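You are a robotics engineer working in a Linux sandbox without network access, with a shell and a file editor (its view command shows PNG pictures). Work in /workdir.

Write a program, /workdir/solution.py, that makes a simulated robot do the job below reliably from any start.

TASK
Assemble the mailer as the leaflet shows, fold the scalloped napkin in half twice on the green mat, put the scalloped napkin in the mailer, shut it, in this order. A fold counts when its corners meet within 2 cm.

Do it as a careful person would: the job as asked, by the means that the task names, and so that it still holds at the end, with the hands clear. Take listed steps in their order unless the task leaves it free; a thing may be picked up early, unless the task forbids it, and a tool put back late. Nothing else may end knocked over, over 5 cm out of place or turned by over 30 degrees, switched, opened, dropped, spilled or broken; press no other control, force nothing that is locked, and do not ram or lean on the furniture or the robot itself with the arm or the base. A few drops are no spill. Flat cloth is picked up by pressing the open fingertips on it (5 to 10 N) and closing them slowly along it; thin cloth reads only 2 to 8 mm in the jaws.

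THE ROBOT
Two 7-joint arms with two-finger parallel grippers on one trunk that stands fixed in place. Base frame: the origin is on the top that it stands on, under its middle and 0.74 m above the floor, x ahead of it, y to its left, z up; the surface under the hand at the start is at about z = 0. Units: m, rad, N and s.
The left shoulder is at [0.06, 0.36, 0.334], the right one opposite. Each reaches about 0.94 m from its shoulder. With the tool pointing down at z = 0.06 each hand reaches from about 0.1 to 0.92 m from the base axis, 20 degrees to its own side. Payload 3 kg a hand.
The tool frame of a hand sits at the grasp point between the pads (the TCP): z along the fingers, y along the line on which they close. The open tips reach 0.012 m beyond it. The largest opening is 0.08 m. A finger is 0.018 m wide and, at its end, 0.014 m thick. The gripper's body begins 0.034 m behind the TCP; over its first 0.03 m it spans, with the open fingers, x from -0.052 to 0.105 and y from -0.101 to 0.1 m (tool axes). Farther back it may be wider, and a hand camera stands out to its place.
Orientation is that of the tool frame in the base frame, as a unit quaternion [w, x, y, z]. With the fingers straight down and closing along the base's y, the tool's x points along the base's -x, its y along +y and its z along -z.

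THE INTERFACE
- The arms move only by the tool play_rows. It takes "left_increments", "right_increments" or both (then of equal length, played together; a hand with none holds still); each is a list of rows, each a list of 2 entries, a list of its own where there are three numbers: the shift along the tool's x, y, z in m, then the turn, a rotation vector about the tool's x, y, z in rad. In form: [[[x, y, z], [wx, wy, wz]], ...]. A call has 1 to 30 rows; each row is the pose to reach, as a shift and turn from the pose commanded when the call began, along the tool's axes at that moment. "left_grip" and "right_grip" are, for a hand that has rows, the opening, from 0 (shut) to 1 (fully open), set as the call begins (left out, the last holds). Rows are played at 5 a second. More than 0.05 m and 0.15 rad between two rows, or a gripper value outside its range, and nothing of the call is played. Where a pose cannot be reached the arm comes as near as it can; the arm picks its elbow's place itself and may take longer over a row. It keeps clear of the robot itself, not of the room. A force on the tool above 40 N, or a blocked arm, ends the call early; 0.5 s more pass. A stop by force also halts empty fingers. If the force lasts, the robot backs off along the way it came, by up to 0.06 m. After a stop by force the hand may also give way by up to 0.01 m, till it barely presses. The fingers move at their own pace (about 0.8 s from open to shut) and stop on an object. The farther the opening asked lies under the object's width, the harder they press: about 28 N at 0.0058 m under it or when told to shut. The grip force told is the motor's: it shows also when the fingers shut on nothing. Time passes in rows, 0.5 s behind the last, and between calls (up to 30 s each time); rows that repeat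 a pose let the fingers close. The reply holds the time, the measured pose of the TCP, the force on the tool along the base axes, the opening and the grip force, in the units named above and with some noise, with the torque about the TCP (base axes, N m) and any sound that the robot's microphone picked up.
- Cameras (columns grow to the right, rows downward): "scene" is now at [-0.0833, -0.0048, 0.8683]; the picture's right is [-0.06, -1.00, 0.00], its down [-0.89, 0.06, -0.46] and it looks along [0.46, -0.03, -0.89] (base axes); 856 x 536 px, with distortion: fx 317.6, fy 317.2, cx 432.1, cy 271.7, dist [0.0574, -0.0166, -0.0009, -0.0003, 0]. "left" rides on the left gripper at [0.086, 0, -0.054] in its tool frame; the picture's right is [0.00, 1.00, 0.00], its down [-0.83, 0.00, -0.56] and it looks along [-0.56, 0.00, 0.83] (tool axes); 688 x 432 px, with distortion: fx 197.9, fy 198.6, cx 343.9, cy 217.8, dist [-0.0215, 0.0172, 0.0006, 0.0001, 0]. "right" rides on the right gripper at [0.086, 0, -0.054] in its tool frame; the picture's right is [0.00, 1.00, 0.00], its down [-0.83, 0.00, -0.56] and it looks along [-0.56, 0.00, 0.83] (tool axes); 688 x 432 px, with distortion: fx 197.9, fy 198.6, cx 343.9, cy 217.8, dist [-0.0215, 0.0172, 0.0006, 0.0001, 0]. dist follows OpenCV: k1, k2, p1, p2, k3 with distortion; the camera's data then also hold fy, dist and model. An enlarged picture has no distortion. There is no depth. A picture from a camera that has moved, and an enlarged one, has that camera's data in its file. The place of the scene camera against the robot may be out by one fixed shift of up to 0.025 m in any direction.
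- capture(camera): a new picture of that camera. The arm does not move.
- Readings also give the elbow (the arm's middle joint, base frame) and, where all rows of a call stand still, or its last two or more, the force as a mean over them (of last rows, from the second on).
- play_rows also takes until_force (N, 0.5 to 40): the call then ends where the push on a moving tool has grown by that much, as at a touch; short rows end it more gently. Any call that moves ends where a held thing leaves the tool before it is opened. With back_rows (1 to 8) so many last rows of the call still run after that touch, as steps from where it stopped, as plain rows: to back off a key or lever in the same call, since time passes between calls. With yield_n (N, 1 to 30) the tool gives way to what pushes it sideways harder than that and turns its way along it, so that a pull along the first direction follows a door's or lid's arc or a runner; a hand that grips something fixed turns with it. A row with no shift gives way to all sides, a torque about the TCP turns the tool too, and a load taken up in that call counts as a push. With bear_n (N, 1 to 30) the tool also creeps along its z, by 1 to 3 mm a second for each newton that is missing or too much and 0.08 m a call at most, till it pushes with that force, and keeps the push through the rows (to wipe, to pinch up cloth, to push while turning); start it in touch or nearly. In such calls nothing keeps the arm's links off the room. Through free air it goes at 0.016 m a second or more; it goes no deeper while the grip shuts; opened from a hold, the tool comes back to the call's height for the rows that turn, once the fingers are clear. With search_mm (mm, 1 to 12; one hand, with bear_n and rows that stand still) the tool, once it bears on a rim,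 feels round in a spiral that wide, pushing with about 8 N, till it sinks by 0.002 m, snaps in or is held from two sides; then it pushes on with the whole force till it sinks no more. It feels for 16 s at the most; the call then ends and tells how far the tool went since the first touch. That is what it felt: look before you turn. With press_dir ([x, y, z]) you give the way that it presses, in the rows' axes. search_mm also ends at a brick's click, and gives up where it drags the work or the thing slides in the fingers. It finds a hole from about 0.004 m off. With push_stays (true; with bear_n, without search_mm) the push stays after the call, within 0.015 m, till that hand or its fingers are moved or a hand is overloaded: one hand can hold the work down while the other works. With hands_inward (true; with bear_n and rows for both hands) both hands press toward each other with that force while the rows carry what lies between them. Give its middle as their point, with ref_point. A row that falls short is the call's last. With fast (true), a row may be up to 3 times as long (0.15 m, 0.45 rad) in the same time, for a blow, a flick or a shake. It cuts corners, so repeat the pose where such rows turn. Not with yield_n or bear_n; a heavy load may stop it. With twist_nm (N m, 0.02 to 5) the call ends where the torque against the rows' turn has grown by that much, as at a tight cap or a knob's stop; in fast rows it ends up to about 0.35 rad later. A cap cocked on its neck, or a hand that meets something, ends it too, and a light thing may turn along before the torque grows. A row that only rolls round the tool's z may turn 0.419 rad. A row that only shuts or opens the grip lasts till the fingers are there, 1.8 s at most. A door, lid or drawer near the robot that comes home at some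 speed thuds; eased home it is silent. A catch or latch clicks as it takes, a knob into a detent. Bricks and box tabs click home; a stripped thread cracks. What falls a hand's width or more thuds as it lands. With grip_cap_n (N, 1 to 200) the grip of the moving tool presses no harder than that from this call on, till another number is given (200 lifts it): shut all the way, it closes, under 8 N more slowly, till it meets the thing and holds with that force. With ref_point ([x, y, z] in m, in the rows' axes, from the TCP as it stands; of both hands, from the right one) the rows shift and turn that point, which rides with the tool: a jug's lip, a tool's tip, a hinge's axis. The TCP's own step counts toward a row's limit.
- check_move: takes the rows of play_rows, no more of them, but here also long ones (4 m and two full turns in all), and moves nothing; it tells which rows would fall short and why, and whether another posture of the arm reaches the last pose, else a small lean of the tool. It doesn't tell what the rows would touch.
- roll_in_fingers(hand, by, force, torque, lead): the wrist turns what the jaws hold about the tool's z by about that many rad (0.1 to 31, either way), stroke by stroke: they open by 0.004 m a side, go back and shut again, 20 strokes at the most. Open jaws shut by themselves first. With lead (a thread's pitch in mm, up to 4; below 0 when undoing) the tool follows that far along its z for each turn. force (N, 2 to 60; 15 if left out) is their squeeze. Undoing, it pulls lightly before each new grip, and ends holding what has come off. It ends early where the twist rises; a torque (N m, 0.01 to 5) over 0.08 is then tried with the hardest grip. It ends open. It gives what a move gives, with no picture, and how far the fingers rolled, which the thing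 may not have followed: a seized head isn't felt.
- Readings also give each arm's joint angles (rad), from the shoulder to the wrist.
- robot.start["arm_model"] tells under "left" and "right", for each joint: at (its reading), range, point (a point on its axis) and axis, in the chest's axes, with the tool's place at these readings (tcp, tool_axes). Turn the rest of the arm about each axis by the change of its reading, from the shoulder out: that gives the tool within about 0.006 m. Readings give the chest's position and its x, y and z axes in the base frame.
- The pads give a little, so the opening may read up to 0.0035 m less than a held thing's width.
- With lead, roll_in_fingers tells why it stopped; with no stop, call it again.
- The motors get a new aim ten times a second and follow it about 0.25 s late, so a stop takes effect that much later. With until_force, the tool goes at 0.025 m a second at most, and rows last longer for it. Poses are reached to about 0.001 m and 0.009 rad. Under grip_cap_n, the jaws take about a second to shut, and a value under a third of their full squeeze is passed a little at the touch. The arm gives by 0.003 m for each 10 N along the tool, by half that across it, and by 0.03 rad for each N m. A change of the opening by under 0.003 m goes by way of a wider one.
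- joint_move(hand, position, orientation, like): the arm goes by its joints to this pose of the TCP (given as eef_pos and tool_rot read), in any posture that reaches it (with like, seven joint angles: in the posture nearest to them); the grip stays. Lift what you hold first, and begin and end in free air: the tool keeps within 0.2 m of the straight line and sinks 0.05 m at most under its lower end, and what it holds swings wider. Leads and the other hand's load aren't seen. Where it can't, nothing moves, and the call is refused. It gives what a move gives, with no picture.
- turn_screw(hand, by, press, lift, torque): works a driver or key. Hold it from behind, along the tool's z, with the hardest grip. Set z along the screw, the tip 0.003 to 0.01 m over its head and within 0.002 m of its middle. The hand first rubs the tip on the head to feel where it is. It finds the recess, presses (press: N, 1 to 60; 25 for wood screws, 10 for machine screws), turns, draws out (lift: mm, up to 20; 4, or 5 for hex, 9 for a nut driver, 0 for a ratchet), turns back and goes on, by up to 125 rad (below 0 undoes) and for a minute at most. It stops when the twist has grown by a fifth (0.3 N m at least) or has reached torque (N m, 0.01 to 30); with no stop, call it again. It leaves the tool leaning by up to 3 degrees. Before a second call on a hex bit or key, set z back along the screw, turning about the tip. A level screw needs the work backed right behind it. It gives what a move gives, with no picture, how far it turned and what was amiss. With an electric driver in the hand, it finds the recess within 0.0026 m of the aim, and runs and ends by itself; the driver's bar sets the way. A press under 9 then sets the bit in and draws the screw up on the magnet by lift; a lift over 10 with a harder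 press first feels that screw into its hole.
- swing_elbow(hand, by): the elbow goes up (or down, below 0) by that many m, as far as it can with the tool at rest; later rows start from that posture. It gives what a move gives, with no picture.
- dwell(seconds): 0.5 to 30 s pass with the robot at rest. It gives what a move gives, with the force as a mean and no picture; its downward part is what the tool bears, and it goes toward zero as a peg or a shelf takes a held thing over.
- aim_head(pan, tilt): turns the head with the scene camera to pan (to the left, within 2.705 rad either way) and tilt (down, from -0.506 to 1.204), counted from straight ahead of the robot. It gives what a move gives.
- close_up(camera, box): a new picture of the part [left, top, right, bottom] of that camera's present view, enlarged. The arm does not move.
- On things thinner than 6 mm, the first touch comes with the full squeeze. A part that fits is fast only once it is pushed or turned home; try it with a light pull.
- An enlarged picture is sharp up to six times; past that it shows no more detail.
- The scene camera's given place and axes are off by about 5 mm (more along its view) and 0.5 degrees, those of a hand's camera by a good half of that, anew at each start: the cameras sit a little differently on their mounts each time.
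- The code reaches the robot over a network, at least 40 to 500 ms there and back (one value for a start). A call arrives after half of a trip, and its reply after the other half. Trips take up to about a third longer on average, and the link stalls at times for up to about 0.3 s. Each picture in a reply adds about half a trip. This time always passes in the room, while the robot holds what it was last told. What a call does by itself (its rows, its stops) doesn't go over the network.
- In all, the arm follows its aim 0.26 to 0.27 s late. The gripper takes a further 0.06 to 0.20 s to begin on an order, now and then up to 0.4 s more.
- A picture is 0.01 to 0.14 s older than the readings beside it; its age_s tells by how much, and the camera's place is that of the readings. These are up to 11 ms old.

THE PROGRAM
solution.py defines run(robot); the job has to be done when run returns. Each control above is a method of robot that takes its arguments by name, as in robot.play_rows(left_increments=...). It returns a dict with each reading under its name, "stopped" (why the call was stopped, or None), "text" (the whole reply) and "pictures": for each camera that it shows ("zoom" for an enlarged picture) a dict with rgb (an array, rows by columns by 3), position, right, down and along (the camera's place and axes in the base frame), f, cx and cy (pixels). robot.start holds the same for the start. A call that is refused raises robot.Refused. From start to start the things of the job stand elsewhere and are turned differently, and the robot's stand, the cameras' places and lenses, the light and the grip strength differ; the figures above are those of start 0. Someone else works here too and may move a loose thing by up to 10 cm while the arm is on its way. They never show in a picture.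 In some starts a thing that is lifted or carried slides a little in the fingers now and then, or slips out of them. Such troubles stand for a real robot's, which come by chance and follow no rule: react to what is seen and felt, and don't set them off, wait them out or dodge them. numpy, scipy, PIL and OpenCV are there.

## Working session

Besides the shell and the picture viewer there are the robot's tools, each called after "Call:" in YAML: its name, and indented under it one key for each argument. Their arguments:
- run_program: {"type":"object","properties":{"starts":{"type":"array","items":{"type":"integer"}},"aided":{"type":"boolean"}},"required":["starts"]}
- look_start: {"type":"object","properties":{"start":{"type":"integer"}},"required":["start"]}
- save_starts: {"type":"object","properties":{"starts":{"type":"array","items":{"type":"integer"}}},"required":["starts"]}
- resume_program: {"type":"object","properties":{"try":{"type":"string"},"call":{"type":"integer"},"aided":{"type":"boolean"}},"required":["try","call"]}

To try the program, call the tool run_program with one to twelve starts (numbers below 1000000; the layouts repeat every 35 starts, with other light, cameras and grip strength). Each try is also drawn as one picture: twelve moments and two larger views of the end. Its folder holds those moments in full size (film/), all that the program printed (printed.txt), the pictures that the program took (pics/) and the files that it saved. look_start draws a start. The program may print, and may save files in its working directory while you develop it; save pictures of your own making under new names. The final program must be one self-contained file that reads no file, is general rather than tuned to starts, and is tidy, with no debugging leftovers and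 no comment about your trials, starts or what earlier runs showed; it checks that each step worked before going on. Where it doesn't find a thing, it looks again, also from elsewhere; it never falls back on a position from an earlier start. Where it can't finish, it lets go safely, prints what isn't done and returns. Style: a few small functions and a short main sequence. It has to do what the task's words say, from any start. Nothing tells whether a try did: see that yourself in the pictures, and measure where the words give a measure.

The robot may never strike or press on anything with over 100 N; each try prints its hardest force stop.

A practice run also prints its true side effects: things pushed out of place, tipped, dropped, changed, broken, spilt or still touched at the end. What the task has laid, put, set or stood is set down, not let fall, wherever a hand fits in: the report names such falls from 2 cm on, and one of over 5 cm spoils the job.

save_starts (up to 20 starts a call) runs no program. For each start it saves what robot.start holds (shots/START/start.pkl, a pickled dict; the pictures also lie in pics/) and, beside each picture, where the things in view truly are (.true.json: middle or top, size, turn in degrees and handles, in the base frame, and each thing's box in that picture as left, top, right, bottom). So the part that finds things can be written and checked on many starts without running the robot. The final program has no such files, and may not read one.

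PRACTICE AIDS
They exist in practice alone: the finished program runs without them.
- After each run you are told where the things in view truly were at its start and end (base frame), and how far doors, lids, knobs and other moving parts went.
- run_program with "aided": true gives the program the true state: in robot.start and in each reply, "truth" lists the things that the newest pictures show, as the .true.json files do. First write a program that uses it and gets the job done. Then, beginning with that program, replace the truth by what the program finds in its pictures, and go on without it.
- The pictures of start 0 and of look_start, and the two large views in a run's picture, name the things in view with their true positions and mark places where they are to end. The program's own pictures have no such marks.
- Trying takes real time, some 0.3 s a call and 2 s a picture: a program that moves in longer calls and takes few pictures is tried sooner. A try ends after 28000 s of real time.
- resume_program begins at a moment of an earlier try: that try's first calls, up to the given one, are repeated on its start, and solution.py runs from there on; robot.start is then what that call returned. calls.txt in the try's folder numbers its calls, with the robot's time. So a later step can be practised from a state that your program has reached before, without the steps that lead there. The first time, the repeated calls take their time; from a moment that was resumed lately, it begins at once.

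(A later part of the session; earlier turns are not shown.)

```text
raise_front_[50,74,96] raise_back_w[131] crease_back_[176] fold_ears[216] fold_ears[257] close_side[288] close_side[333] fold_wing[373] fold_wing[403] fold_tuck[420] 
#485 half [[94,120,4],[91,-125,4],[94,-127,5],[93,118,5]] span 247
#505 quarter [[128,25,4],[90,-115,4],[104,-114,4],[84,-115,12]] span 147
#524 packed [[112,-508,4],[94,-293,54],[155,-437,4],[126,-416,4]] span 221
shut_lid[548] 
stops #63 walk_edge_up:17 #65 walk_edge_up:17 #77 hold_down:2 #86 walk_edge_up:16 #87 walk_edge_up:16 #273 fold_ear:19 #490 pinch:7 #493 pinch:7

start 24: the program ran to its end; ended at 963 s after 610 calls; force stops 8, the hardest at 44 N; side effects: none; picture: runs/062_start24/film.png
truly, at the start (base frame, m): mailer middle [0.261, -0.328, 0.002], turned -156.0 degrees; scalloped napkin middle [0.366, 0.029, 0.003], its own corners [[0.238, 0.151, 0.004], [0.244, -0.094, 0.004], [0.49, -0.089, 0.004], [0.484, 0.155, 0.004]], 100% lying open; green mat top [0.37, 0.03, 0.003], turned -90.0 degrees; mailer inside top [0.263, -0.332, 0.003], turned -156.0 degrees; mailer left lid wing middle [0.449, -0.49, 0.002], turned to 0.0 degrees (shut 90.0, open 0.0); mailer left back ear middle [0.428, -0.373, 0.002], turned to 0.0 degrees (shut 90.0, open 0.0); mailer leaflet middle [0.648, 0.084, 0.133], turned -89.0 degrees; mailer lid middle [0.352, -0.528, 0.002], turned to 0.0 degrees (shut 90.0, open 0.0); mailer back wall middle [0.307, -0.429, 0.002], turned to -0.0 degrees (shut 90.0, open 0.0); mailer tuck flap middle [0.395, -0.624, 0.002], turned to 0.0 degrees (shut 90.0, open 0.0); mailer left outer wall middle [0.373, -0.278, 0.002], turned to 0.0 degrees (shut 90.0, open 0.0);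 mailer left wall top middle [0.397, -0.267, 0.002], turned to 0.0 degrees (shut 90.0, open 0.0); mailer left inner wall middle [0.422, -0.255, 0.002], turned to 0.0 degrees (shut 90.0, open 0.0); mailer right lid wing middle [0.259, -0.576, 0.002], turned to 0.0 degrees (shut 90.0, open 0.0); mailer right outer wall middle [0.149, -0.379, 0.002], turned to 0.0 degrees (shut 90.0, open 0.0); mailer left front ear middle [0.338, -0.174, 0.002], turned to -0.0 degrees (shut 90.0, open 0.0)
truly, at the end (base frame, m): mailer middle [0.333, -0.261, 0.002], turned -90.0 degrees; scalloped napkin middle [0.317, -0.237, 0.008], its own corners [[0.377, -0.278, 0.016], [0.384, -0.289, 0.004], [0.383, -0.297, 0.008], [0.382, -0.28, 0.009]], 26% lying open; green mat top [0.37, 0.03, 0.003], turned -90.0 degrees; mailer inside top [0.337, -0.261, 0.003], turned -90.0 degrees; round seal middle [0.437, 0.325, 0.05], turned -90.0 degrees; seal block middle [0.465, 0.325, 0.025], turned -90.0 degrees; mailer right wall top middle [0.333, -0.357, 0.05], turned to 79.0 degrees (shut 90.0, open 0.0); teal hemmed napkin middle [0.294, 0.336, 0.002], its own corners [[0.229, 0.393, 0.001], [0.228, 0.388, 0.002], [0.233, 0.389, 0.003], [0.234, 0.391, 0.003]], 27% lying open; mailer right lid wing middle [0.329, -0.349, 0.035], turned to 88.4 degrees (shut 90.0, open 0.0); mailer right outer wall middle [0.333, -0.36, 0.026], turned to 89.5 degrees (shut 90.0, open 0.0); mailer right inner wall middle [0.333, -0.353, 0.027], turned to 100.0 degrees (shut 90.0, open 0.0); mailer right front ear middle [0.284, -0.356, 0.028], turned to 89.9 degrees (shut 90.0, open 0.0); purple hemmed napkin middle [0.454, 0.481, 0.002], its own corners [[0.391, 0.541, 0.001], [0.39, 0.535, 0.002], [0.395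, 0.536, 0.003], [0.396, 0.538, 0.003]], 27% lying open; green hemmed napkin middle [0.289, 0.496, 0.002], its own corners [[0.231, 0.56, 0.001], [0.229, 0.554, 0.002], [0.234, 0.555, 0.003], [0.235, 0.557, 0.003]], 27% lying open; mailer lid middle [0.335, -0.261, 0.052], turned to 88.1 degrees (shut 90.0, open 0.0); mailer back wall middle [0.42, -0.261, 0.026], turned to 90.0 degrees (shut 90.0, open 0.0)
truly, parts that move: mailer left lid wing turns from 90 (shut) to 0 (open) degrees: 0 at the start, 0 to 105.3 on the way, 88.4 at the end; mailer left back ear turns from 90 (shut) to 0 (open) degrees: 0 at the start, -4.9 to 153.6 on the way, 89.7 at the end; mailer lid turns from 90 (shut) to 0 (open) degrees: 0 at the start, -0.9 to 89.3 on the way, 88.1 at the end; mailer back wall turns from 90 (shut) to 0 (open) degrees: -0 at the start, -0 to 137.8 on the way, 90 at the end; mailer tuck flap turns from 90 (shut) to 0 (open) degrees: 0 at the start, 0 to 99 on the way, 27.2 at the end; mailer left outer wall turns from 90 (shut) to 0 (open) degrees: 0 at the start, -0.9 to 93.9 on the way, 89.5 at the end; mailer left wall top turns from 90 (shut) to 0 (open) degrees: 0 at the start, -0.2 to 97.7 on the way, 79.5 at the end; mailer left inner wall turns from 90 (shut) to 0 (open) degrees: 0 at the start, -1.5 to 110.1 on the way, 99.5 at the end
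raise the front wall: a move was stopped: stopped in row 4 (left hand): the force on the tool passed its limit at 40 N (the readings are from after the stop); the commanded pose is now the measured one
raise_front_[66,113] raise_back_w[143] crease_back_[174] fold_ears[206] fold_ears[241] close the side walls: a move was stopped: stopped in row 2 (left hand): the force on the tool passed its limit at 40 N (the readings are from after the stop); the commanded pose is now the measured one
close_side[272,303] close_side[354] fold_wing[381] fold_wing[422] fold_tuck[439] 
#509 half [[87,126,4],[77,-115,4],[92,-124,14],[92,119,4]] span 250
#525 quarter [[80,-128,17],[97,-125,4],[95,-132,8],[85,-131,8]] span 22
#544 packed [[119,-486,16],[118,-500,4],[111,-505,8],[122,-491,9]] span 22
shut_lid[568] 
stops #38 carry_blank:11 #40 carry_blank:11 #75 walk_edge_up:16 #126 walk_edge_up:17 #257 fold_ear:19 #288 close_side:29 #290 close_side:29 #489 pinch:7

start 33: the program ran to its end; ended at 229 s after 149 calls; force stops 2, the hardest at 40 N; side effects: none; picture: runs/062_start33/film.png
truly, at the start (base frame, m): mailer middle [0.234, -0.224, 0.002], turned -68.0 degrees; scalloped napkin middle [0.366, 0.179, 0.003], its own corners [[0.237, 0.301, 0.004], [0.243, 0.056, 0.004], [0.49, 0.061, 0.004], [0.484, 0.305, 0.004]], 100% lying open; green mat top [0.37, 0.18, 0.003], turned -90.0 degrees; mailer inside top [0.238, -0.222, 0.003], turned -68.0 degrees; mailer right lid wing middle [0.482, -0.235, 0.002], turned to 0.0 degrees (shut 90.0, open 0.0); mailer right back ear middle [0.386, -0.306, 0.002], turned to 0.0 degrees (shut 90.0, open 0.0); mailer leaflet middle [0.634, 0.182, 0.133], turned -86.0 degrees; mailer lid middle [0.437, -0.14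, 0.002], turned to 0.0 degrees (shut 90.0, open 0.0); mailer tuck flap middle [0.534, -0.1, 0.002], turned to 0.0 degrees (shut 90.0, open 0.0); mailer back wall middle [0.336, -0.182, 0.002], turned to -0.0 degrees (shut 90.0, open 0.0); mailer right wall top middle [0.291, -0.362, 0.002], turned to 0.0 degrees (shut 90.0, open 0.0); mailer right inner wall middle [0.301, -0.387, 0.002], turned to 0.0 degrees (shut 90.0, open 0.0); mailer right outer wall middle [0.281, -0.337, 0.002], turned to 0.0 degrees (shut 90.0, open 0.0); mailer left lid wing middle [0.402, -0.042, 0.002], turned to 0.0 degrees (shut 90.0, open 0.0); round seal middle [0.437, 0.475, 0.05], turned -90.0 degrees; mailer left back ear middle [0.284, -0.059, 0.002], turned to 0.0 degrees (shut 90.0, open 0.0)
truly, at the end (base frame, m): mailer middle [0.426, -0.278, 0.002], turned -142.0 degrees; scalloped napkin middle [0.366, 0.179, 0.003], its own corners [[0.237, 0.301, 0.004], [0.243, 0.056, 0.004], [0.49, 0.061, 0.004], [0.484, 0.305, 0.004]], 100% lying open; green mat top [0.37, 0.18, 0.003], turned -90.0 degrees; mailer inside top [0.428, -0.281, 0.003], turned -142.0 degrees; mailer left front ear middle [0.467, -0.114, 0.018], turned to -0.1 degrees (shut 90.0, open 0.0); mailer front wall middle [0.362, -0.197, 0.018], turned to 45.2 degrees (shut 90.0, open 0.0); mailer left outer wall middle [0.522, -0.202, 0.002], turned to 0.1 degrees (shut 90.0, open 0.0); mailer left wall top middle [0.543, -0.185, 0.002], turned to -0.0 degrees (shut 90.0, open 0.0); mailer left inner wall middle [0.564, -0.168, 0.002], turned to -0.0 degrees (shut 90.0, open 0.0); mailer right front ear middle [0.257, -0.28, 0.018], turned to -0.1 degrees (shut 90.0, open 0.0); mailer right outer wall middle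 [0.33, -0.354, 0.002], turned to 0.0 degrees (shut 90.0, open 0.0); mailer left back ear middle [0.599, -0.28, 0.002], turned to 0.4 degrees (shut 90.0, open 0.0); mailer back wall middle [0.495, -0.364, 0.002], turned to -0.0 degrees (shut 90.0, open 0.0); mailer right wall top middle [0.308, -0.371, 0.002], turned to -0.0 degrees (shut 90.0, open 0.0); mailer right inner wall middle [0.287, -0.387, 0.002], turned to -0.0 degrees (shut 90.0, open 0.0); mailer right back ear middle [0.389, -0.446, 0.002], turned to 0.5 degrees (shut 90.0, open 0.0)
truly, parts that move: mailer right lid wing turns from 90 (shut) to 0 (open) degrees: 0 at the start, 0 to 0 on the way, 0 at the end; mailer right back ear turns from 90 (shut) to 0 (open) degrees: 0 at the start, 0 to 0.6 on the way, 0.5 at the end; mailer lid turns from 90 (shut) to 0 (open) degrees: 0 at the start, 0 to 0 on the way, 0 at the end; mailer tuck flap turns from 90 (shut) to 0 (open) degrees: 0 at the start, 0 to 0 on the way, 0 at the end; mailer back wall turns from 90 (shut) to 0 (open) degrees: -0 at the start, -0 to 4.1 on the way, -0 at the end; mailer right wall top turns from 90 (shut) to 0 (open) degrees: 0 at the start, 0 to 0 on the way, -0 at the end; mailer right inner wall turns from 90 (shut) to 0 (open) degrees: 0 at the start, 0 to 0 on the way, -0 at the end; mailer right outer wall turns from 90 (shut) to 0 (open) degrees: 0 at the start, 0 to 0.6 on the way, 0 at the end
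raise_front_[54,80] raise the back wall: the left hand did not get hold of the front wall
raise the back wall: the left hand did not get hold of the front wall
raise the back wall: the left hand did not get hold of the front wall
raise_back_w[111,125,139] 
FAILED raise the back wall
stops #66 walk_edge_up:16 #92 walk_edge_up:16
```

```bash
cd /workdir; ls runs/062_start12 | head -20; for s in 12 13; do echo "--- $s"; grep -n 'walk_edge\|raise_front\|hold_down\|carry_blank' runs/062_start$s/log.txt | cut -d: -f2- | cut -c1-130 | head -48; done
```

```text
calls.txt
film
film.png
log.txt
look001.pkl
look002.pkl
look003.pkl
look004.pkl
look005.pkl
look006.pkl
look007.pkl
look008.pkl
look009.pkl
look010.pkl
look011.pkl
look012.pkl
look013.pkl
look014.pkl
look015.pkl
look016.pkl
--- 12
-- raise_front_wall(180,) at call 34
#35 58s hold_down:1  R[-1,0,0] w79.9 
#36 59s hold_down:2  
#37 61s hold_down:2  M=(409,-252,2,174,0) R[-2,0,18] w79.8 
#38 64s walk_edge_up:6  R[-2,2,17] w79.8 
#39 65s walk_edge_up:6  L[0,0,1] w80.1 R[-3,2,19] w79.8 
#40 67s walk_edge_up:7  R[-2,2,19] w79.8 
#41 70s walk_edge_up:9  L[-1,3,3] w80.1 R[-1,1,17] w79.8 
#42 71s walk_edge_up:16  M=(408,-253,2,174,0) stopped in row 3 (right hand): the force on the tool passed its limit at 40 N (the r
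#43 73s walk_edge_up:16  L[1,3,0] w80.1 R[-6,2,23] w79.3 
#44 75s walk_edge_up:16  M=(409,-253,2,174,0) L[0,5,1] w80.1 R[-5,1,21] w79.4 
#45 77s walk_edge_up:16  M=(408,-254,7,174,4) B=4 L[0,4,0] w80.1 R[-4,-1,23] w79.8 
#46 79s walk_edge_up:16  L[0,5,2] w79.9 R[-2,-1,22] w79.8 
#47 82s walk_edge_up:16  M=(408,-253,6,174,3) F=2 L[1,5,-1] w79.7 R[-3,-1,22] w79.8 
#48 84s walk_edge_up:17  M=(408,-256,6,174,3) R[0,0,2] w79.8 stopped in row 5 (left hand): the force on the tool passed its limit 
#49 86s walk_edge_up:17  M=(408,-256,5,174,3) L[0,5,1] w79.8 R[-2,-1,22] w79.8 
#50 87s walk_edge_up:17  M=(408,-258,2,174,0) B=0 R[0,2,4] w80.1 stopped in row 3 (left hand): the force on the tool passed its li
-- raise_front_wall(180,) at call 59
#60 100s hold_down:1  R[0,0,0] w80.0 
#61 101s hold_down:2  
#62 104s hold_down:2  R[-1,2,20] w79.6 
#63 106s walk_edge_up:6  L[0,-1,0] w80.3 R[-1,2,20] w79.6 
#64 108s walk_edge_up:6  R[-2,2,20] w79.6 
#65 109s walk_edge_up:6  L[0,0,0] w80.3 R[-1,2,19] w79.7 
#66 111s walk_edge_up:7  L[0,0,2] w80.3 R[-1,2,21] w79.6 
#67 112s walk_edge_up:9  M=(408,-258,2,174,0) stopped in row 3 (left hand): the force on the tool passed its limit at 40 N (the re
#68 114s walk_edge_up:9  L[0,-1,2] w80.3 R[-4,-2,19] w79.9 
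#69 117s walk_edge_up:9  L[0,3,1] w80.3 R[-4,-2,20] w79.9 
#70 118s walk_edge_up:16  L[0,9,2] w80.3 R[-4,-4,20] w79.9 
#71 121s walk_edge_up:16  M=(408,-259,8,174,4) B=4 L[-1,8,2] w80.3 R[-3,-7,21] w79.9 
#72 123s walk_edge_up:16  L[-1,11,5] w79.4 R[-4,-8,21] w79.9 
#73 126s walk_edge_up:16  L[3,8,2] w79.8 R[-4,-7,20] w79.9 
#74 128s walk_edge_up:17  M=(408,-261,7,174,4) R[0,1,3] w79.8 stopped in row 5 (left hand): the force on the tool passed its limit
#75 130s walk_edge_up:17  L[-1,3,0] w79.8 R[-3,-8,22] w79.9 
#76 131s walk_edge_up:17  M=(407,-263,6,174,3) R[0,0,2] w79.8 stopped in row 3 (left hand): the force on the tool passed its limit
-- raise_front_wall(180,) at call 85
#86 144s hold_down:1  R[0,0,0] w79.8 
#87 145s hold_down:2  
#88 148s hold_down:2  R[-2,2,19] w79.4 
#89 150s walk_edge_up:6  L[-1,0,0] w79.8 R[-2,2,19] w79.4 
#90 152s walk_edge_up:6  R[-2,2,19] w79.4 
#91 153s walk_edge_up:6  L[-1,-1,0] w79.8 R[-2,2,19] w79.5 
#92 155s walk_edge_up:7  L[-1,1,2] w79.7 R[-2,1,18] w79.4 
#93 158s walk_edge_up:9  L[-2,5,3] w79.8 R[-2,1,20] w79.5 
#94 160s walk_edge_up:16  M=(414,-269,2,172,0) L[2,8,4] w79.7 R[-2,-3,19] w79.7 
#95 162s walk_edge_up:16  M=(415,-270,8,172,4) B=4 L[-1,7,6] w79.8 R[-2,-3,20] w79.8 
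#96 164s walk_edge_up:16  L[-1,8,5] w79.7 R[-1,-3,19] w79.8 
#97 167s walk_edge_up:16  M=(415,-270,6,172,3) L[2,6,4] w79.7 R[-2,-3,19] w79.8 
--- 13
#33 41s carry_blank:8  L[-1,0,-1] w0.2 
#34 43s carry_blank:8  R[0,0,1] w0.0 
#35 46s carry_blank:8  
#36 47s carry_blank:8  
#37 48s carry_blank:8  R[0,0,1] w0.0 
#38 50s carry_blank:9  L[-2,2,6] w0.2 
#39 52s carry_blank:11  M=(354,-238,2,222,0) L[-3,2,7] w0.2 
#40 53s carry_blank:11  M=(353,-238,2,221,0) L[-4,6,9] w0.2 R[2,-1,0] w0.0 
#41 55s carry_blank:14  M=(357,-259,2,220,0) L[-1,1,3] w0.2 stopped in row 7 (left hand): the force on the tool passed its limit a
#42 56s carry_blank:14  M=(356,-259,2,220,0) L[-1,2,5] w0.2 
#43 58s carry_blank:14  M=(358,-262,2,220,0) L[-1,1,1] w0.2 stopped in row 4 (left hand): the force on the tool passed its limit a
-- raise_front_wall(180,) at call 55
#56 77s hold_down:1  R[0,1,-1] w80.1 
#57 78s hold_down:2  
#58 80s hold_down:2  M=(355,-265,2,219,0) R[-5,1,19] w79.3 
#59 82s walk_edge_up:6  L[0,0,0] w80.1 R[-4,1,20] w79.3 
#60 84s walk_edge_up:6  R[-5,1,20] w79.3 
#61 85s walk_edge_up:6  L[-1,0,1] w80.1 R[-4,2,18] w79.3 
#62 86s walk_edge_up:7  R[-4,1,19] w79.3 
#63 89s walk_edge_up:9  L[-3,2,2] w80.0 R[-4,1,20] w79.5 
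#64 90s walk_edge_up:16  M=(356,-266,2,219,0) stopped in row 3 (right hand): the force on the tool passed its limit at 40 N (the r
#65 91s walk_edge_up:16  L[-3,1,4] w80.1 R[2,-4,18] w80.1 
#66 93s walk_edge_up:16  L[-3,2,3] w80.1 R[0,-5,19] w80.1 
#67 96s walk_edge_up:16  L[0,0,3] w80.0 R[1,-5,19] w80.1 
#68 98s walk_edge_up:16  L[-2,2,1] w80.1 R[1,-3,19] w80.1 
#69 100s walk_edge_up:16  L[-2,3,3] w80.0 R[0,-5,19] w80.1 
#70 102s walk_edge_up:17  M=(357,-266,2,219,0) R[-1,1,2] w80.1 stopped in row 5 (left hand): the force on the tool passed its limi
#71 104s walk_edge_up:17  R[0,-6,20] w80.1 
#72 106s walk_edge_up:17  R[1,-5,20] w80.1 
#73 111s raise_front_wall:4  R[1,-5,21] w80.1 
#74 113s raise_front_wall:5  R[0,-5,20] w80.1 
-- raise_front_wall(180,) at call 83
#84 121s hold_down:1  R[-1,0,0] w80.1 
#85 122s hold_down:2  
#86 124s hold_down:2  R[-7,1,22] w79.1 
#87 126s walk_edge_up:6  L[0,0,0] w80.1 R[-7,1,24] w79.1 
#88 128s walk_edge_up:6  R[-6,0,22] w79.1 
#89 129s walk_edge_up:6  M=(356,-265,2,219,0) L[0,0,0] w80.1 R[-5,1,24] w79.2 
#90 130s walk_edge_up:7  R[-6,2,22] w79.1 
#91 133s walk_edge_up:9  L[-2,3,2] w80.0 R[-5,1,22] w79.3 
#92 134s walk_edge_up:16  M=(358,-266,2,219,0) R[-1,-1,3] w80.1 stopped in row 3 (right hand): the force on the tool passed its li
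#93 136s walk_edge_up:16  L[-1,1,0] w80.1 R[2,-2,19] w80.1 
#94 137s walk_edge_up:16  L[-1,1,-1] w80.1 R[2,0,19] w80.1 
#95 139s walk_edge_up:16  R[1,0,20] w80.1 
#96 141s walk_edge_up:16  L[-3,3,3] w80.0 R[2,-2,20] w80.1 
#97 144s walk_edge_up:16  L[-3,1,1] w80.1 R[2,-2,20] w80.1 
#98 146s walk_edge_up:17  M=(358,-267,2,219,0) L[-1,-1,1] w80.0 R[2,-3,20] w80.1 
#99 151s raise_front_wall:4  R[3,-3,20] w80.1 
```

```bash
cd /workdir
for s in 0 6 22; do echo "--- $s"; grep 'walk_edge\|raise_front\|hold_down' runs/062_start$s/log.txt | cut -c1-110 | head -22; done
```

```text
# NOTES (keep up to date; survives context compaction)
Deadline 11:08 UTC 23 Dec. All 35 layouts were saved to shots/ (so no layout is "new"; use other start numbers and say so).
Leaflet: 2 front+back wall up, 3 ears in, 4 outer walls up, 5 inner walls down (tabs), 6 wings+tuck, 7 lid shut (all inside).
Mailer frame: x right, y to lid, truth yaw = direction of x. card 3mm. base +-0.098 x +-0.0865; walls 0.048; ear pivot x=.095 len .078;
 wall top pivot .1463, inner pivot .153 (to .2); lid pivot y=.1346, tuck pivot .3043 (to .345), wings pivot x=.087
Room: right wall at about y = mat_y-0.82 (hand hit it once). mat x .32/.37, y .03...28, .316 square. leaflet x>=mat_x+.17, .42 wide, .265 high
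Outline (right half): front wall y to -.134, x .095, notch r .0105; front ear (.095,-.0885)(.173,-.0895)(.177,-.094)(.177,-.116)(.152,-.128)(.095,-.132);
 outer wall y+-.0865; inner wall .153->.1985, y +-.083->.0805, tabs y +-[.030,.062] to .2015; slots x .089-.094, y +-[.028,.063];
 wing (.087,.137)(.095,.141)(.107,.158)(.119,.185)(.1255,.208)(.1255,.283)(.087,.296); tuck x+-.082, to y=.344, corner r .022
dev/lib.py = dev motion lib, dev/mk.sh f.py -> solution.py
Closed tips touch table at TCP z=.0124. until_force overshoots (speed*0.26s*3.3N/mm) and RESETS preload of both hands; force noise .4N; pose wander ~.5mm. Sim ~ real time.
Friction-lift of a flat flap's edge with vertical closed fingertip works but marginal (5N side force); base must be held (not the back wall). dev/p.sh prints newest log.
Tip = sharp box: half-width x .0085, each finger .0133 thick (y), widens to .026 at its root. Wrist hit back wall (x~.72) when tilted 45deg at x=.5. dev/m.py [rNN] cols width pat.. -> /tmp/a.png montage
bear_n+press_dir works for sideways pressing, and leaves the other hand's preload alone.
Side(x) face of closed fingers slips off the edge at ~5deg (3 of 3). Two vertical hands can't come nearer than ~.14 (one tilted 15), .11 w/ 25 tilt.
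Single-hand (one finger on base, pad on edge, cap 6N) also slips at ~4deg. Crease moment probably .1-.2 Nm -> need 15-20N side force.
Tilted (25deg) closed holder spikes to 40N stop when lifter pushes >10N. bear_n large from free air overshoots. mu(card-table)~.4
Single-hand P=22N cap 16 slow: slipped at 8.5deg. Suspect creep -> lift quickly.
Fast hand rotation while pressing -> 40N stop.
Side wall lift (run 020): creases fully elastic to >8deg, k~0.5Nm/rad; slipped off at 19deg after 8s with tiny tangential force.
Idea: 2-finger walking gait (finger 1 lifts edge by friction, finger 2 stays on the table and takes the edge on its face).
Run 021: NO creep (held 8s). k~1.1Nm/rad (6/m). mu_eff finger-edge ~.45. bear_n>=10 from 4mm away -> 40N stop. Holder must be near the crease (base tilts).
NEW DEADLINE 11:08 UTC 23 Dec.
Runs 022/023: finger 1 corner lift works (8deg, or 15mm with base tilting), but handover to finger 2 dropped the edge twice.
Run 024: gait WORKS when preload is kept (total stiffness only ~2.3N/mm since the blank gives with the holder) -> use 3mm preload.
Run 025 (dev/gait_ok.py): front wall to 92deg OK with gait. Yield ~0.27Nm (6N at edge) from 17deg. Springs back 92 -> 48 (no time dependence).
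--- 0
-- raise_front_wall(180,) at call 53
#54 77s hold_down:1  R[-1,-1,-1] w79.9 
#55 78s hold_down:2  
#56 80s hold_down:2  R[-3,4,19] w79.2 
#57 82s walk_edge_up:6  L[-1,0,0] w79.4 R[-3,5,19] w79.2 
#58 85s walk_edge_up:6  R[-3,3,19] w79.2 
#59 86s walk_edge_up:6  L[-1,0,1] w79.4 R[-4,3,18] w79.3 
#60 88s walk_edge_up:7  L[1,0,1] w79.4 R[-4,2,19] w79.2 
#61 91s walk_edge_up:9  L[1,1,2] w79.3 R[-3,2,19] w79.3 
#62 92s walk_edge_up:16  M=(419,-361,2,160,0) L[1,7,4] w79.2 R[-2,1,17] w79.8 
#63 95s walk_edge_up:16  M=(419,-362,7,160,4) F=2 B=4 L[0,6,2] w79.2 R[-2,0,19] w79.9 
#64 97s walk_edge_up:16  L[2,7,2] w78.8 R[-3,-1,20] w79.9 
#65 99s walk_edge_up:16  M=(419,-362,7,160,3) L[3,3,2] w79.4 R[-3,-1,18] w79.9 
#66 101s walk_edge_up:17  M=(419,-362,8,160,4) F=4 L[1,5,1] w79.1 R[-4,-2,19] w79.9 
#67 107s raise_front_wall:4  F=94 L[1,5,0] w79.2 R[-4,-2,18] w79.9 
#68 109s raise_front_wall:5  M=(419,-362,2,160,0) F=47 B=0 R[-3,-2,18] w79.9 
#106 167s hold_down:1  L[0,-1,7] w2.9 R[0,0,1] w0.1 
#107 171s hold_down:1  L[0,0,6] w2.9 
#108 172s hold_down:1  L[-1,0,8] w2.9 R[0,0,0] w0.1 
#109 173s hold_down:2  L[0,-1,7] w2.9 
#110 175s hold_down:2  L[0,0,7] w2.9 R[-5,7,26] w0.1 
--- 6
-- raise_front_wall(180,) at call 118
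#119 137s hold_down:1  R[0,0,0] w80.1 
#120 138s hold_down:2  
#121 140s hold_down:2  R[-3,1,17] w79.9 
#122 141s walk_edge_up:6  L[0,0,1] w79.7 R[-3,0,19] w79.9 
#123 144s walk_edge_up:6  R[-3,0,18] w79.8 
#124 145s walk_edge_up:6  L[1,0,1] w79.7 R[-2,1,17] w79.9 
#125 147s walk_edge_up:7  R[-3,1,18] w79.9 
#126 149s walk_edge_up:9  L[-1,3,2] w79.9 R[-3,1,16] w79.9 
#127 150s walk_edge_up:16  M=(418,-389,2,169,0) L[1,9,4] w79.9 R[-3,-1,18] w80.0 
#128 152s walk_edge_up:16  M=(418,-389,8,169,4) B=4 L[1,8,2] w80.0 R[-3,-1,18] w80.0 
#129 155s walk_edge_up:16  M=(418,-389,7,169,4) F=2 L[0,10,4] w79.6 R[-2,1,18] w79.7 
#130 157s walk_edge_up:16  L[4,8,2] w79.6 R[-2,0,19] w79.7 
#131 159s walk_edge_up:17  M=(418,-389,8,169,4) F=5 L[0,3,0] w79.7 R[-3,1,18] w79.7 
#132 164s raise_front_wall:4  M=(418,-389,9,169,5) F=95 L[0,6,-4] w79.7 R[-3,0,22] w79.7 
#133 166s raise_front_wall:5  M=(418,-389,2,169,0) F=47 B=0 R[-2,1,18] w79.7 
#174 245s hold_down:1  R[0,0,0] w0.0 
#175 249s hold_down:1  
#176 250s hold_down:1  M=(376,-386,3,210,1) R[0,0,0] w0.0 
#177 251s hold_down:2  
#178 253s hold_down:2  R[-9,4,23] w0.0 
--- 22
-- raise_front_wall(0,) at call 50
#51 72s hold_down:1  R[0,0,-1] w79.9 
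#52 73s hold_down:2  
#53 75s hold_down:2  L[-1,0,1] w0.0 R[-2,2,22] w79.5 
#54 77s walk_edge_up:6  L[0,0,1] w79.6 R[-2,1,21] w79.5 
#55 78s walk_edge_up:6  R[-2,1,21] w79.5 
#56 79s walk_edge_up:6  L[0,0,0] w79.6 R[-4,1,22] w79.6 
#57 81s walk_edge_up:7  R[-2,2,21] w79.5 
#58 84s walk_edge_up:9  L[2,2,0] w79.3 R[-2,1,21] w79.6 
#59 85s walk_edge_up:16  M=(329,-102,2,171,0) L[0,9,4] w79.5 R[-2,-1,20] w79.6 
#60 88s walk_edge_up:16  M=(329,-103,8,171,4) B=4 L[0,7,2] w79.9 R[-1,-3,21] w79.9 
#61 90s walk_edge_up:16  M=(329,-103,7,171,3) L[2,9,3] w79.7 R[-2,-3,21] w79.9 
#62 92s walk_edge_up:16  M=(329,-103,6,171,3) L[3,11,3] w79.3 R[-2,-4,21] w80.0 
#63 94s walk_edge_up:17  M=(327,-106,2,171,0) B=0 R[-1,2,7] w79.5 stopped in row 3 (left hand): the force on t
#64 95s walk_edge_up:17  L[2,4,2] w79.7 R[-4,-10,24] w80.2 
#65 97s walk_edge_up:17  M=(327,-107,2,171,0) L[-3,0,-1] w79.6 R[-1,2,11] w79.3 stopped in row 4 (left hand): 
-- raise_front_wall(0,) at call 74
#75 108s hold_down:1  R[0,0,-1] w79.7 
#76 108s hold_down:2  
#77 111s hold_down:2  M=(324,-109,1,171,0) R[-2,0,4] w79.8 stopped in row 8 (right hand): the force on the too
#78 112s hold_down:2  M=(325,-109,2,171,0) R[0,-1,6] w79.9 
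#79 114s hold_down:2  R[2,3,31] w78.5 
```

```bash
cd /workdir; grep -n "def edge_pose" -A48 dev/box_ok_051.py | head -80; ls dev
```

```text
67:def edge_pose(first, second, lean=0., overlap=0.):
68-    """Open fingers at a flap's edge (frame: y into the flap); each is given as (advance, height)."""
69-    (y1, z1), (y2, z2) = first, second
70-    span = 0.08 + THICK
71-    return (shift(0, (y1 + y2) / 2, (z1 + z2) / 2 + 0.07 * abs(z1 - z2))
72-            @ spin(UP, np.degrees((y1 - y2) / span))
73-            @ spin((0, -1, 0), np.degrees((z1 - z2) / span))
74-            @ tool((0, 0, 0), -90, lean, -90, (-HALF, 0, -overlap)))
75-
76-
77-def walk_edge_up(rig, hand, edge, load=0.0035, high=0.015):
78-    """Get the edge of a flat flap onto the faces of the fingers; returns the edge frame as felt.
79-
80-    One finger lifts the edge by friction, the other stays on the table and takes it over.
81-    """
82-    start = shift(z=-0.0002) @ edge @ edge_pose((-0.004, 0), (-0.008, 0))
83-    travel(rig, hand, shift(z=0.02) @ start, grip=0.08)
84-    rig.go(hand, start, speed=0.025, rest=1)
85-    inward = edge[:3, 1]
86-    rig.go(hand, start, rest=8, bear_n=4, press_dir=(start[:3, :3].T @ inward).tolist())
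87-    edge = edge @ shift(y=(rig.aim[hand] - start)[:3, 3] @ inward - 0.004)
88-    for steps in ([((load - 0.0005, 0), (-0.004, 0))],
89-                  [((load, high), (-0.004, 0))],
90-                  [((load, high), (0, 0)), ((load, high), (load, 0)), ((load - 0.002, high), (load + 0.0007, 0)),
91-                   ((-0.002, high), (load + 0.0007, 0))],
92-                  [((-0.002, 0), (load + 0.0007, 0)), ((load, 0), (load, 0))]):
93-        rig.go(hand, *[edge @ edge_pose(*step) for step in steps], speed=0.01, rate=0.2, rest=2)
94-    rig.go(hand, *[edge @ edge_pose((load, high), (load, high), lean, (high - 2 * HALF * sin(lean)) / cos(lean))
95-                   for lean in (8, 16, 24, 32)], rest=2)
96-    return edge
97-
98-
99-def raise_front_wall(rig):
100-    hold_down(rig, 'right', rig.box @ tool((0, 0.04, CARD + 0.0533 * sin(5.5)), 180, 5.5, 90), 18)
101-    edge = walk_edge_up(rig, 'left', rig.box @ flat(0, -WALL_Y - WALL, 0))
102-    arc = [(WALL * (1 - cos(t)) + 0.0035, 0.012 + WALL * sin(t)) for t in (10, 18, 26, 35, 50, 70, 90)]
103-    rig.go('left', *[edge @ edge_pose(p, p, 35, 0.007) for p in arc], speed=0.02, rate=0.3, rest=2)
104-    rig.go('left', shift(*-0.045 * edge[:3, 1]) @ rig.aim['left'], speed=0.04)
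105-    rig.folds['front'] = 48
106-    let_up(rig, 'right')
107-
108-
109-def lid_arc(box, start, end):
110-    """Poses of a hand behind the lid that take it from one slope to another."""
111-    poses = []
112-    for slope in sweep(start, end):
113-        r = LID_REACH - np.interp(slope, (15, 30, 60, 112, 135, 155), (0.004, 0.01, 0.02, 0.03, 0.11, 0.14))
114-        lean = np.interp(slope, (15, 45, 100, 130, 155), (5, 12, 20, 20, 15))
115-        poses.append(box @ tool((0, WALL_Y + r * cos(slope), r * sin(slope)), 90, lean, 90, (-HALF, 0, 0)))
aid.py
aid_old.py
box_ok_051.py
c1.py
e1.py
e2.py
e3.py
e4.py
e5.py
e6.py
e7.py
e8.py
explore.py
f1.py
f2.py
f3.py
f4.py
f5.py
f6.py
f7.py
f8.py
gait_ok.py
geo.py
lib.py
m.py
mk.sh
mock.py
n1.py
n10.py
n2.py
n3.py
n4.py
n5.py
n6.py
n7.py
n8.py
n9.py
p.sh
place.py
t.py
```

```bash
cd /workdir; echo '--0'; tail -22 runs/062_start0/log.txt | cut -c1-150; echo '--2'; grep -A16 'raise_back_wall' runs/062_start2/log.txt | head -24 | cut -c1-150; echo '--33'; grep -A12 -m1 '^-- raise_back_wall' runs/062_start33/log.txt | cut -c1-150; echo '--4';  tail -14 runs/062_start4/log.txt | cut -c1-150; tail -4 runs/062_start0/calls.txt | cut -c1-300
```

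```text
--0
#113 186s raise_back_wall:9  M=(410,-390,47,200,32) F=53 B=31 L[2,0,-1] w2.9 R[-4,4,26] w0.1 
#114 187s raise_back_wall:10  M=(410,-390,47,201,32) 
#115 189s raise_back_wall:11  
#116 191s raise_back_wall:12  M=(405,-375,2,201,0) F=84 B=23 L[1,0,8] w2.9 
   look 13 moved 2mm 0.1deg 
== crease_back_wall ('right', 1, 18) [-0.069  0.04 ] ('left', 1) [(0.4, -0.32, 170)]
#120 200s let_go:3  L[0,1,8] w2.9 
#121 203s release:1  M=(408,-383,2,200,0) F=47 L[0,0,1] w79.8 
#122 204s release:2  
#123 208s stand_clear:10  
#124 209s stand_clear:10  
#126 212s back_off:3  L[1,0,1] w40.0 R[-1,0,0] w39.9 
#127 213s back_off:4  
   look 14 moved 9mm 0.9deg 
== crease_back_wall ('right', 1, 18) [-0.079  0.037] ('left', 1) [(0.49, -0.38, 150)]
#132 223s back_off:3  L[0,0,1] w40.0 R[0,0,0] w39.9 
#133 224s back_off:4  
   look 15 moved 0mm 0.0deg 
== crease_back_wall ('right', 1, 18) [-0.079  0.037] ('left', 1) [(0.49, -0.38, 150)]
#138 233s back_off:3  L[0,1,0] w40.0 R[-1,0,0] w39.9 
#139 234s back_off:4  
   look 16 moved 0mm 0.0deg 
--2
== raise_back_wall () [-0.178  0.04 ] ('left', -1) [(0.43, -0.38, 200)]
#80 134s stand_clear:10  
#81 138s stand_clear:10  
#82 139s stand_clear:10  
#83 141s approach:11  
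#84 144s approach:11  
#85 145s approach:11  
   look 10 moved 0mm 0.0deg 
#89 148s take_front_wall:7  L[0,0,0] w80.0 
#90 150s take_front_wall:8  
#91 151s take_front_wall:10  M=(387,-202,2,160,0) L[0,0,0] w60.1 
#92 153s take_front_wall:11  M=(380,-215,2,159,0) L[0,1,0] w30.2 
#93 155s take_front_wall:12  M=(380,-218,2,158,0) F=57 L[-4,-1,11] w12.4 
#94 157s back_off:3  F=45 L[1,0,-1] w39.4 R[0,0,1] w39.8 
#95 159s back_off:4  
   look 11 moved 20mm 1.6deg 
== raise_back_wall () [-0.212  0.04 ] ('left', -1) [(0.46, -0.41, 190)]
#99 163s approach:11  
   look 12 moved 0mm 0.0deg 
#103 166s take_front_wall:7  L[0,0,0] w79.3 
#104 168s take_front_wall:8  
#105 169s take_front_wall:10  M=(379,-220,2,158,0) L[0,0,0] w59.3 
#106 171s take_front_wall:11  M=(372,-232,2,157,0) L[0,0,0] w29.8 
#107 173s take_front_wall:12  M=(372,-236,2,157,0) F=56 L[-3,-2,10] w11.7 
--33
-- raise_back_wall() at call 111
#112 184s take_front_wall:7  L[0,0,0] w79.7 
#113 186s take_front_wall:8  
#114 187s take_front_wall:10  M=(393,-235,2,221,0) L[1,-1,0] w59.9 
#115 188s take_front_wall:11  M=(400,-246,2,219,0) L[0,0,0] w29.8 R[0,-1,-2] w80.2 
#116 191s take_front_wall:12  M=(404,-249,2,220,0) F=56 L[0,-4,12] w12.4 
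#117 193s back_off:3  F=45 L[-1,-1,0] w39.7 R[0,0,0] w39.9 
#118 195s back_off:4  
   look 13 moved 20mm 0.8deg 
== raise_back_wall () [0.047] None []
#122 198s approach:11  
   look 14 moved 0mm 0.0deg 
-- raise_back_wall() at call 125
--4
#127 156s walk_edge_up:17  M=(370,-344,7,201,4) L[-1,1,1] w79.6 stopped in row 3 (left hand): the force on the tool passed its limit at 40 N (the read
#128 157s walk_edge_up:17  L[-2,10,5] w79.9 R[-4,0,20] w79.5 
#129 158s walk_edge_up:17  M=(371,-344,7,201,4) L[0,1,-1] w79.9 R[-2,0,0] w80.1 stopped in row 4 (left hand): the force on the tool passed its limit a
#130 160s back_off:3  M=(384,-342,9,199,4) L[0,0,0] w39.4 R[0,0,0] w40.2 
#131 162s back_off:4  M=(384,-341,2,199,0) B=0 
   look 17 moved 16mm 2.5deg 
#135 169s stand_clear:10  
#136 170s stand_clear:10  
#138 172s back_off:3  L[0,0,0] w39.4 R[0,0,0] w40.2 
#139 172s back_off:4  
   look 18 moved 0mm 0.1deg 
#144 176s back_off:3  L[0,0,0] w39.4 R[1,0,0] w40.2 
#145 177s back_off:4  
   look 19 moved 0mm 0.0deg 
136 233.9 s play_rows
137 234.1 s close_up
138 234.5 s capture
139 234.8 s capture
```

```bash
cd /workdir; for s in 2 14 24 6; do echo "--$s"; grep 'carry_blank:\(9\|1\)\|look' runs/062_start$s/log.txt | awk '/carry/{f=1} f' | head -14 | cut -c1-120; done; grep -h 'route spare' runs/062_start*/log.txt | head -30
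```

```text
--2
#37 54s carry_blank:9  L[-1,0,1] w0.0 
#38 56s carry_blank:11  
#39 58s carry_blank:11  
#40 59s carry_blank:11  L[1,2,0] w0.0 R[-1,-2,1] w0.0 
#41 61s carry_blank:11  L[1,4,1] w0.0 R[-1,-3,1] w0.0 
#42 62s carry_blank:14  M=(335,-224,2,79,0) L[1,3,0] w0.0 stopped in row 6 (right hand): the force on the tool passed it
#43 64s carry_blank:14  M=(335,-225,2,80,0) L[0,6,-1] w0.0 R[-1,-6,0] w0.0 
#44 70s carry_blank:14  M=(380,-206,2,145,0) L[-3,3,1] w0.0 R[3,-3,0] w0.0 
#45 72s carry_blank:14  M=(389,-200,2,160,0) L[-3,0,1] w0.0 R[3,-1,0] w0.0 
#46 74s carry_blank:16  
#47 75s carry_blank:17  L[2,0,-1] w0.0 
   look 7 moved 1mm 0.2deg 
   look 8 moved 0mm 0.0deg 
   look 9 moved 1mm 0.2deg 
--14
#37 48s carry_blank:9  
#38 50s carry_blank:11  
#39 51s carry_blank:11  L[-2,1,1] w0.0 R[3,-1,0] w0.0 
#40 54s carry_blank:14  M=(342,-257,2,235,0) stopped in row 14 (left hand): the force on the tool passed its limit at 40
#41 56s carry_blank:14  M=(344,-258,2,236,0) L[-2,2,0] w0.0 R[2,-2,-1] w0.0 
#42 59s carry_blank:14  M=(385,-265,2,223,0) L[-1,1,0] w0.0 stopped in row 14 (left hand): the force on the tool passed 
   look 7 moved 78mm 26.5deg 
   look 8 moved 0mm 0.0deg 
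#54 73s carry_blank:9  R[-1,0,1] w0.0 
#55 75s carry_blank:11  M=(371,-278,2,223,0) L[-2,2,0] w0.0 R[2,-2,0] w0.0 
#56 78s carry_blank:14  M=(390,-260,2,220,0) L[-2,2,0] w0.0 R[2,-2,0] w0.0 
#57 79s carry_blank:16  
#58 80s carry_blank:17  
   look 9 moved 0mm 0.1deg 
--24
#37 46s carry_blank:9  L[0,0,4] w0.1 
#38 47s carry_blank:11  stopped in row 3 (left hand): the force on the tool passed its limit at 40 N (the readings
#39 48s carry_blank:11  L[-3,1,6] w0.1 
#40 49s carry_blank:11  L[2,-1,1] w0.1 stopped in row 4 (left hand): the force on the tool passed its limit at 40 N (the
   look 7 moved 0mm 0.1deg 
   look 8 moved 0mm 0.0deg 
#52 62s carry_blank:9  L[-1,1,4] w0.0 
#53 64s carry_blank:11  
#54 65s carry_blank:11  
#55 66s carry_blank:11  M=(261,-328,2,205,0) L[-1,3,1] w0.0 R[2,-2,-1] w0.1 
#56 70s carry_blank:14  M=(359,-350,2,210,0) L[-2,3,0] w0.0 R[2,-4,0] w0.1 
#57 71s carry_blank:16  
#58 72s carry_blank:17  
   look 9 moved 1mm 0.2deg 
--6
#37 45s carry_blank:9  
#38 47s carry_blank:11  M=(263,-291,2,84,0) L[0,4,1] w0.1 R[0,-4,1] w0.0 
#39 54s carry_blank:14  M=(363,-379,2,161,0) L[-3,1,-1] w0.1 R[4,0,0] w0.0 
#40 54s carry_blank:14  M=(368,-378,2,163,0) L[-2,0,0] w0.1 R[2,0,0] w0.0 
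#41 56s carry_blank:16  
#42 56s carry_blank:17  
   look 7 moved 2mm 0.7deg 
   look 8 moved 0mm 0.0deg 
#53 68s carry_blank:9  
#54 70s carry_blank:11  
#55 71s carry_blank:11  L[-2,0,0] w0.1 R[2,-1,0] w0.0 
#56 72s carry_blank:11  L[-2,1,0] w0.1 R[4,-1,0] w0.0 
#57 74s carry_blank:14  M=(372,-375,2,166,0) L[-3,2,1] w0.1 R[3,0,0] w0.0 
#58 75s carry_blank:16  
     route spare right 0.003 crease_back_wall [ 0.275 -0.63   0.053]
     route spare right -0.006 stand_clear [ 0.42  -0.52   0.312]
     route spare right 0.008 approach [ 0.41  -0.431  0.14 ]
     route spare right 0.005 fold_ear [ 0.298 -0.275  0.028]
     route spare right 0.009 approach [ 0.325 -0.067  0.14 ]
```

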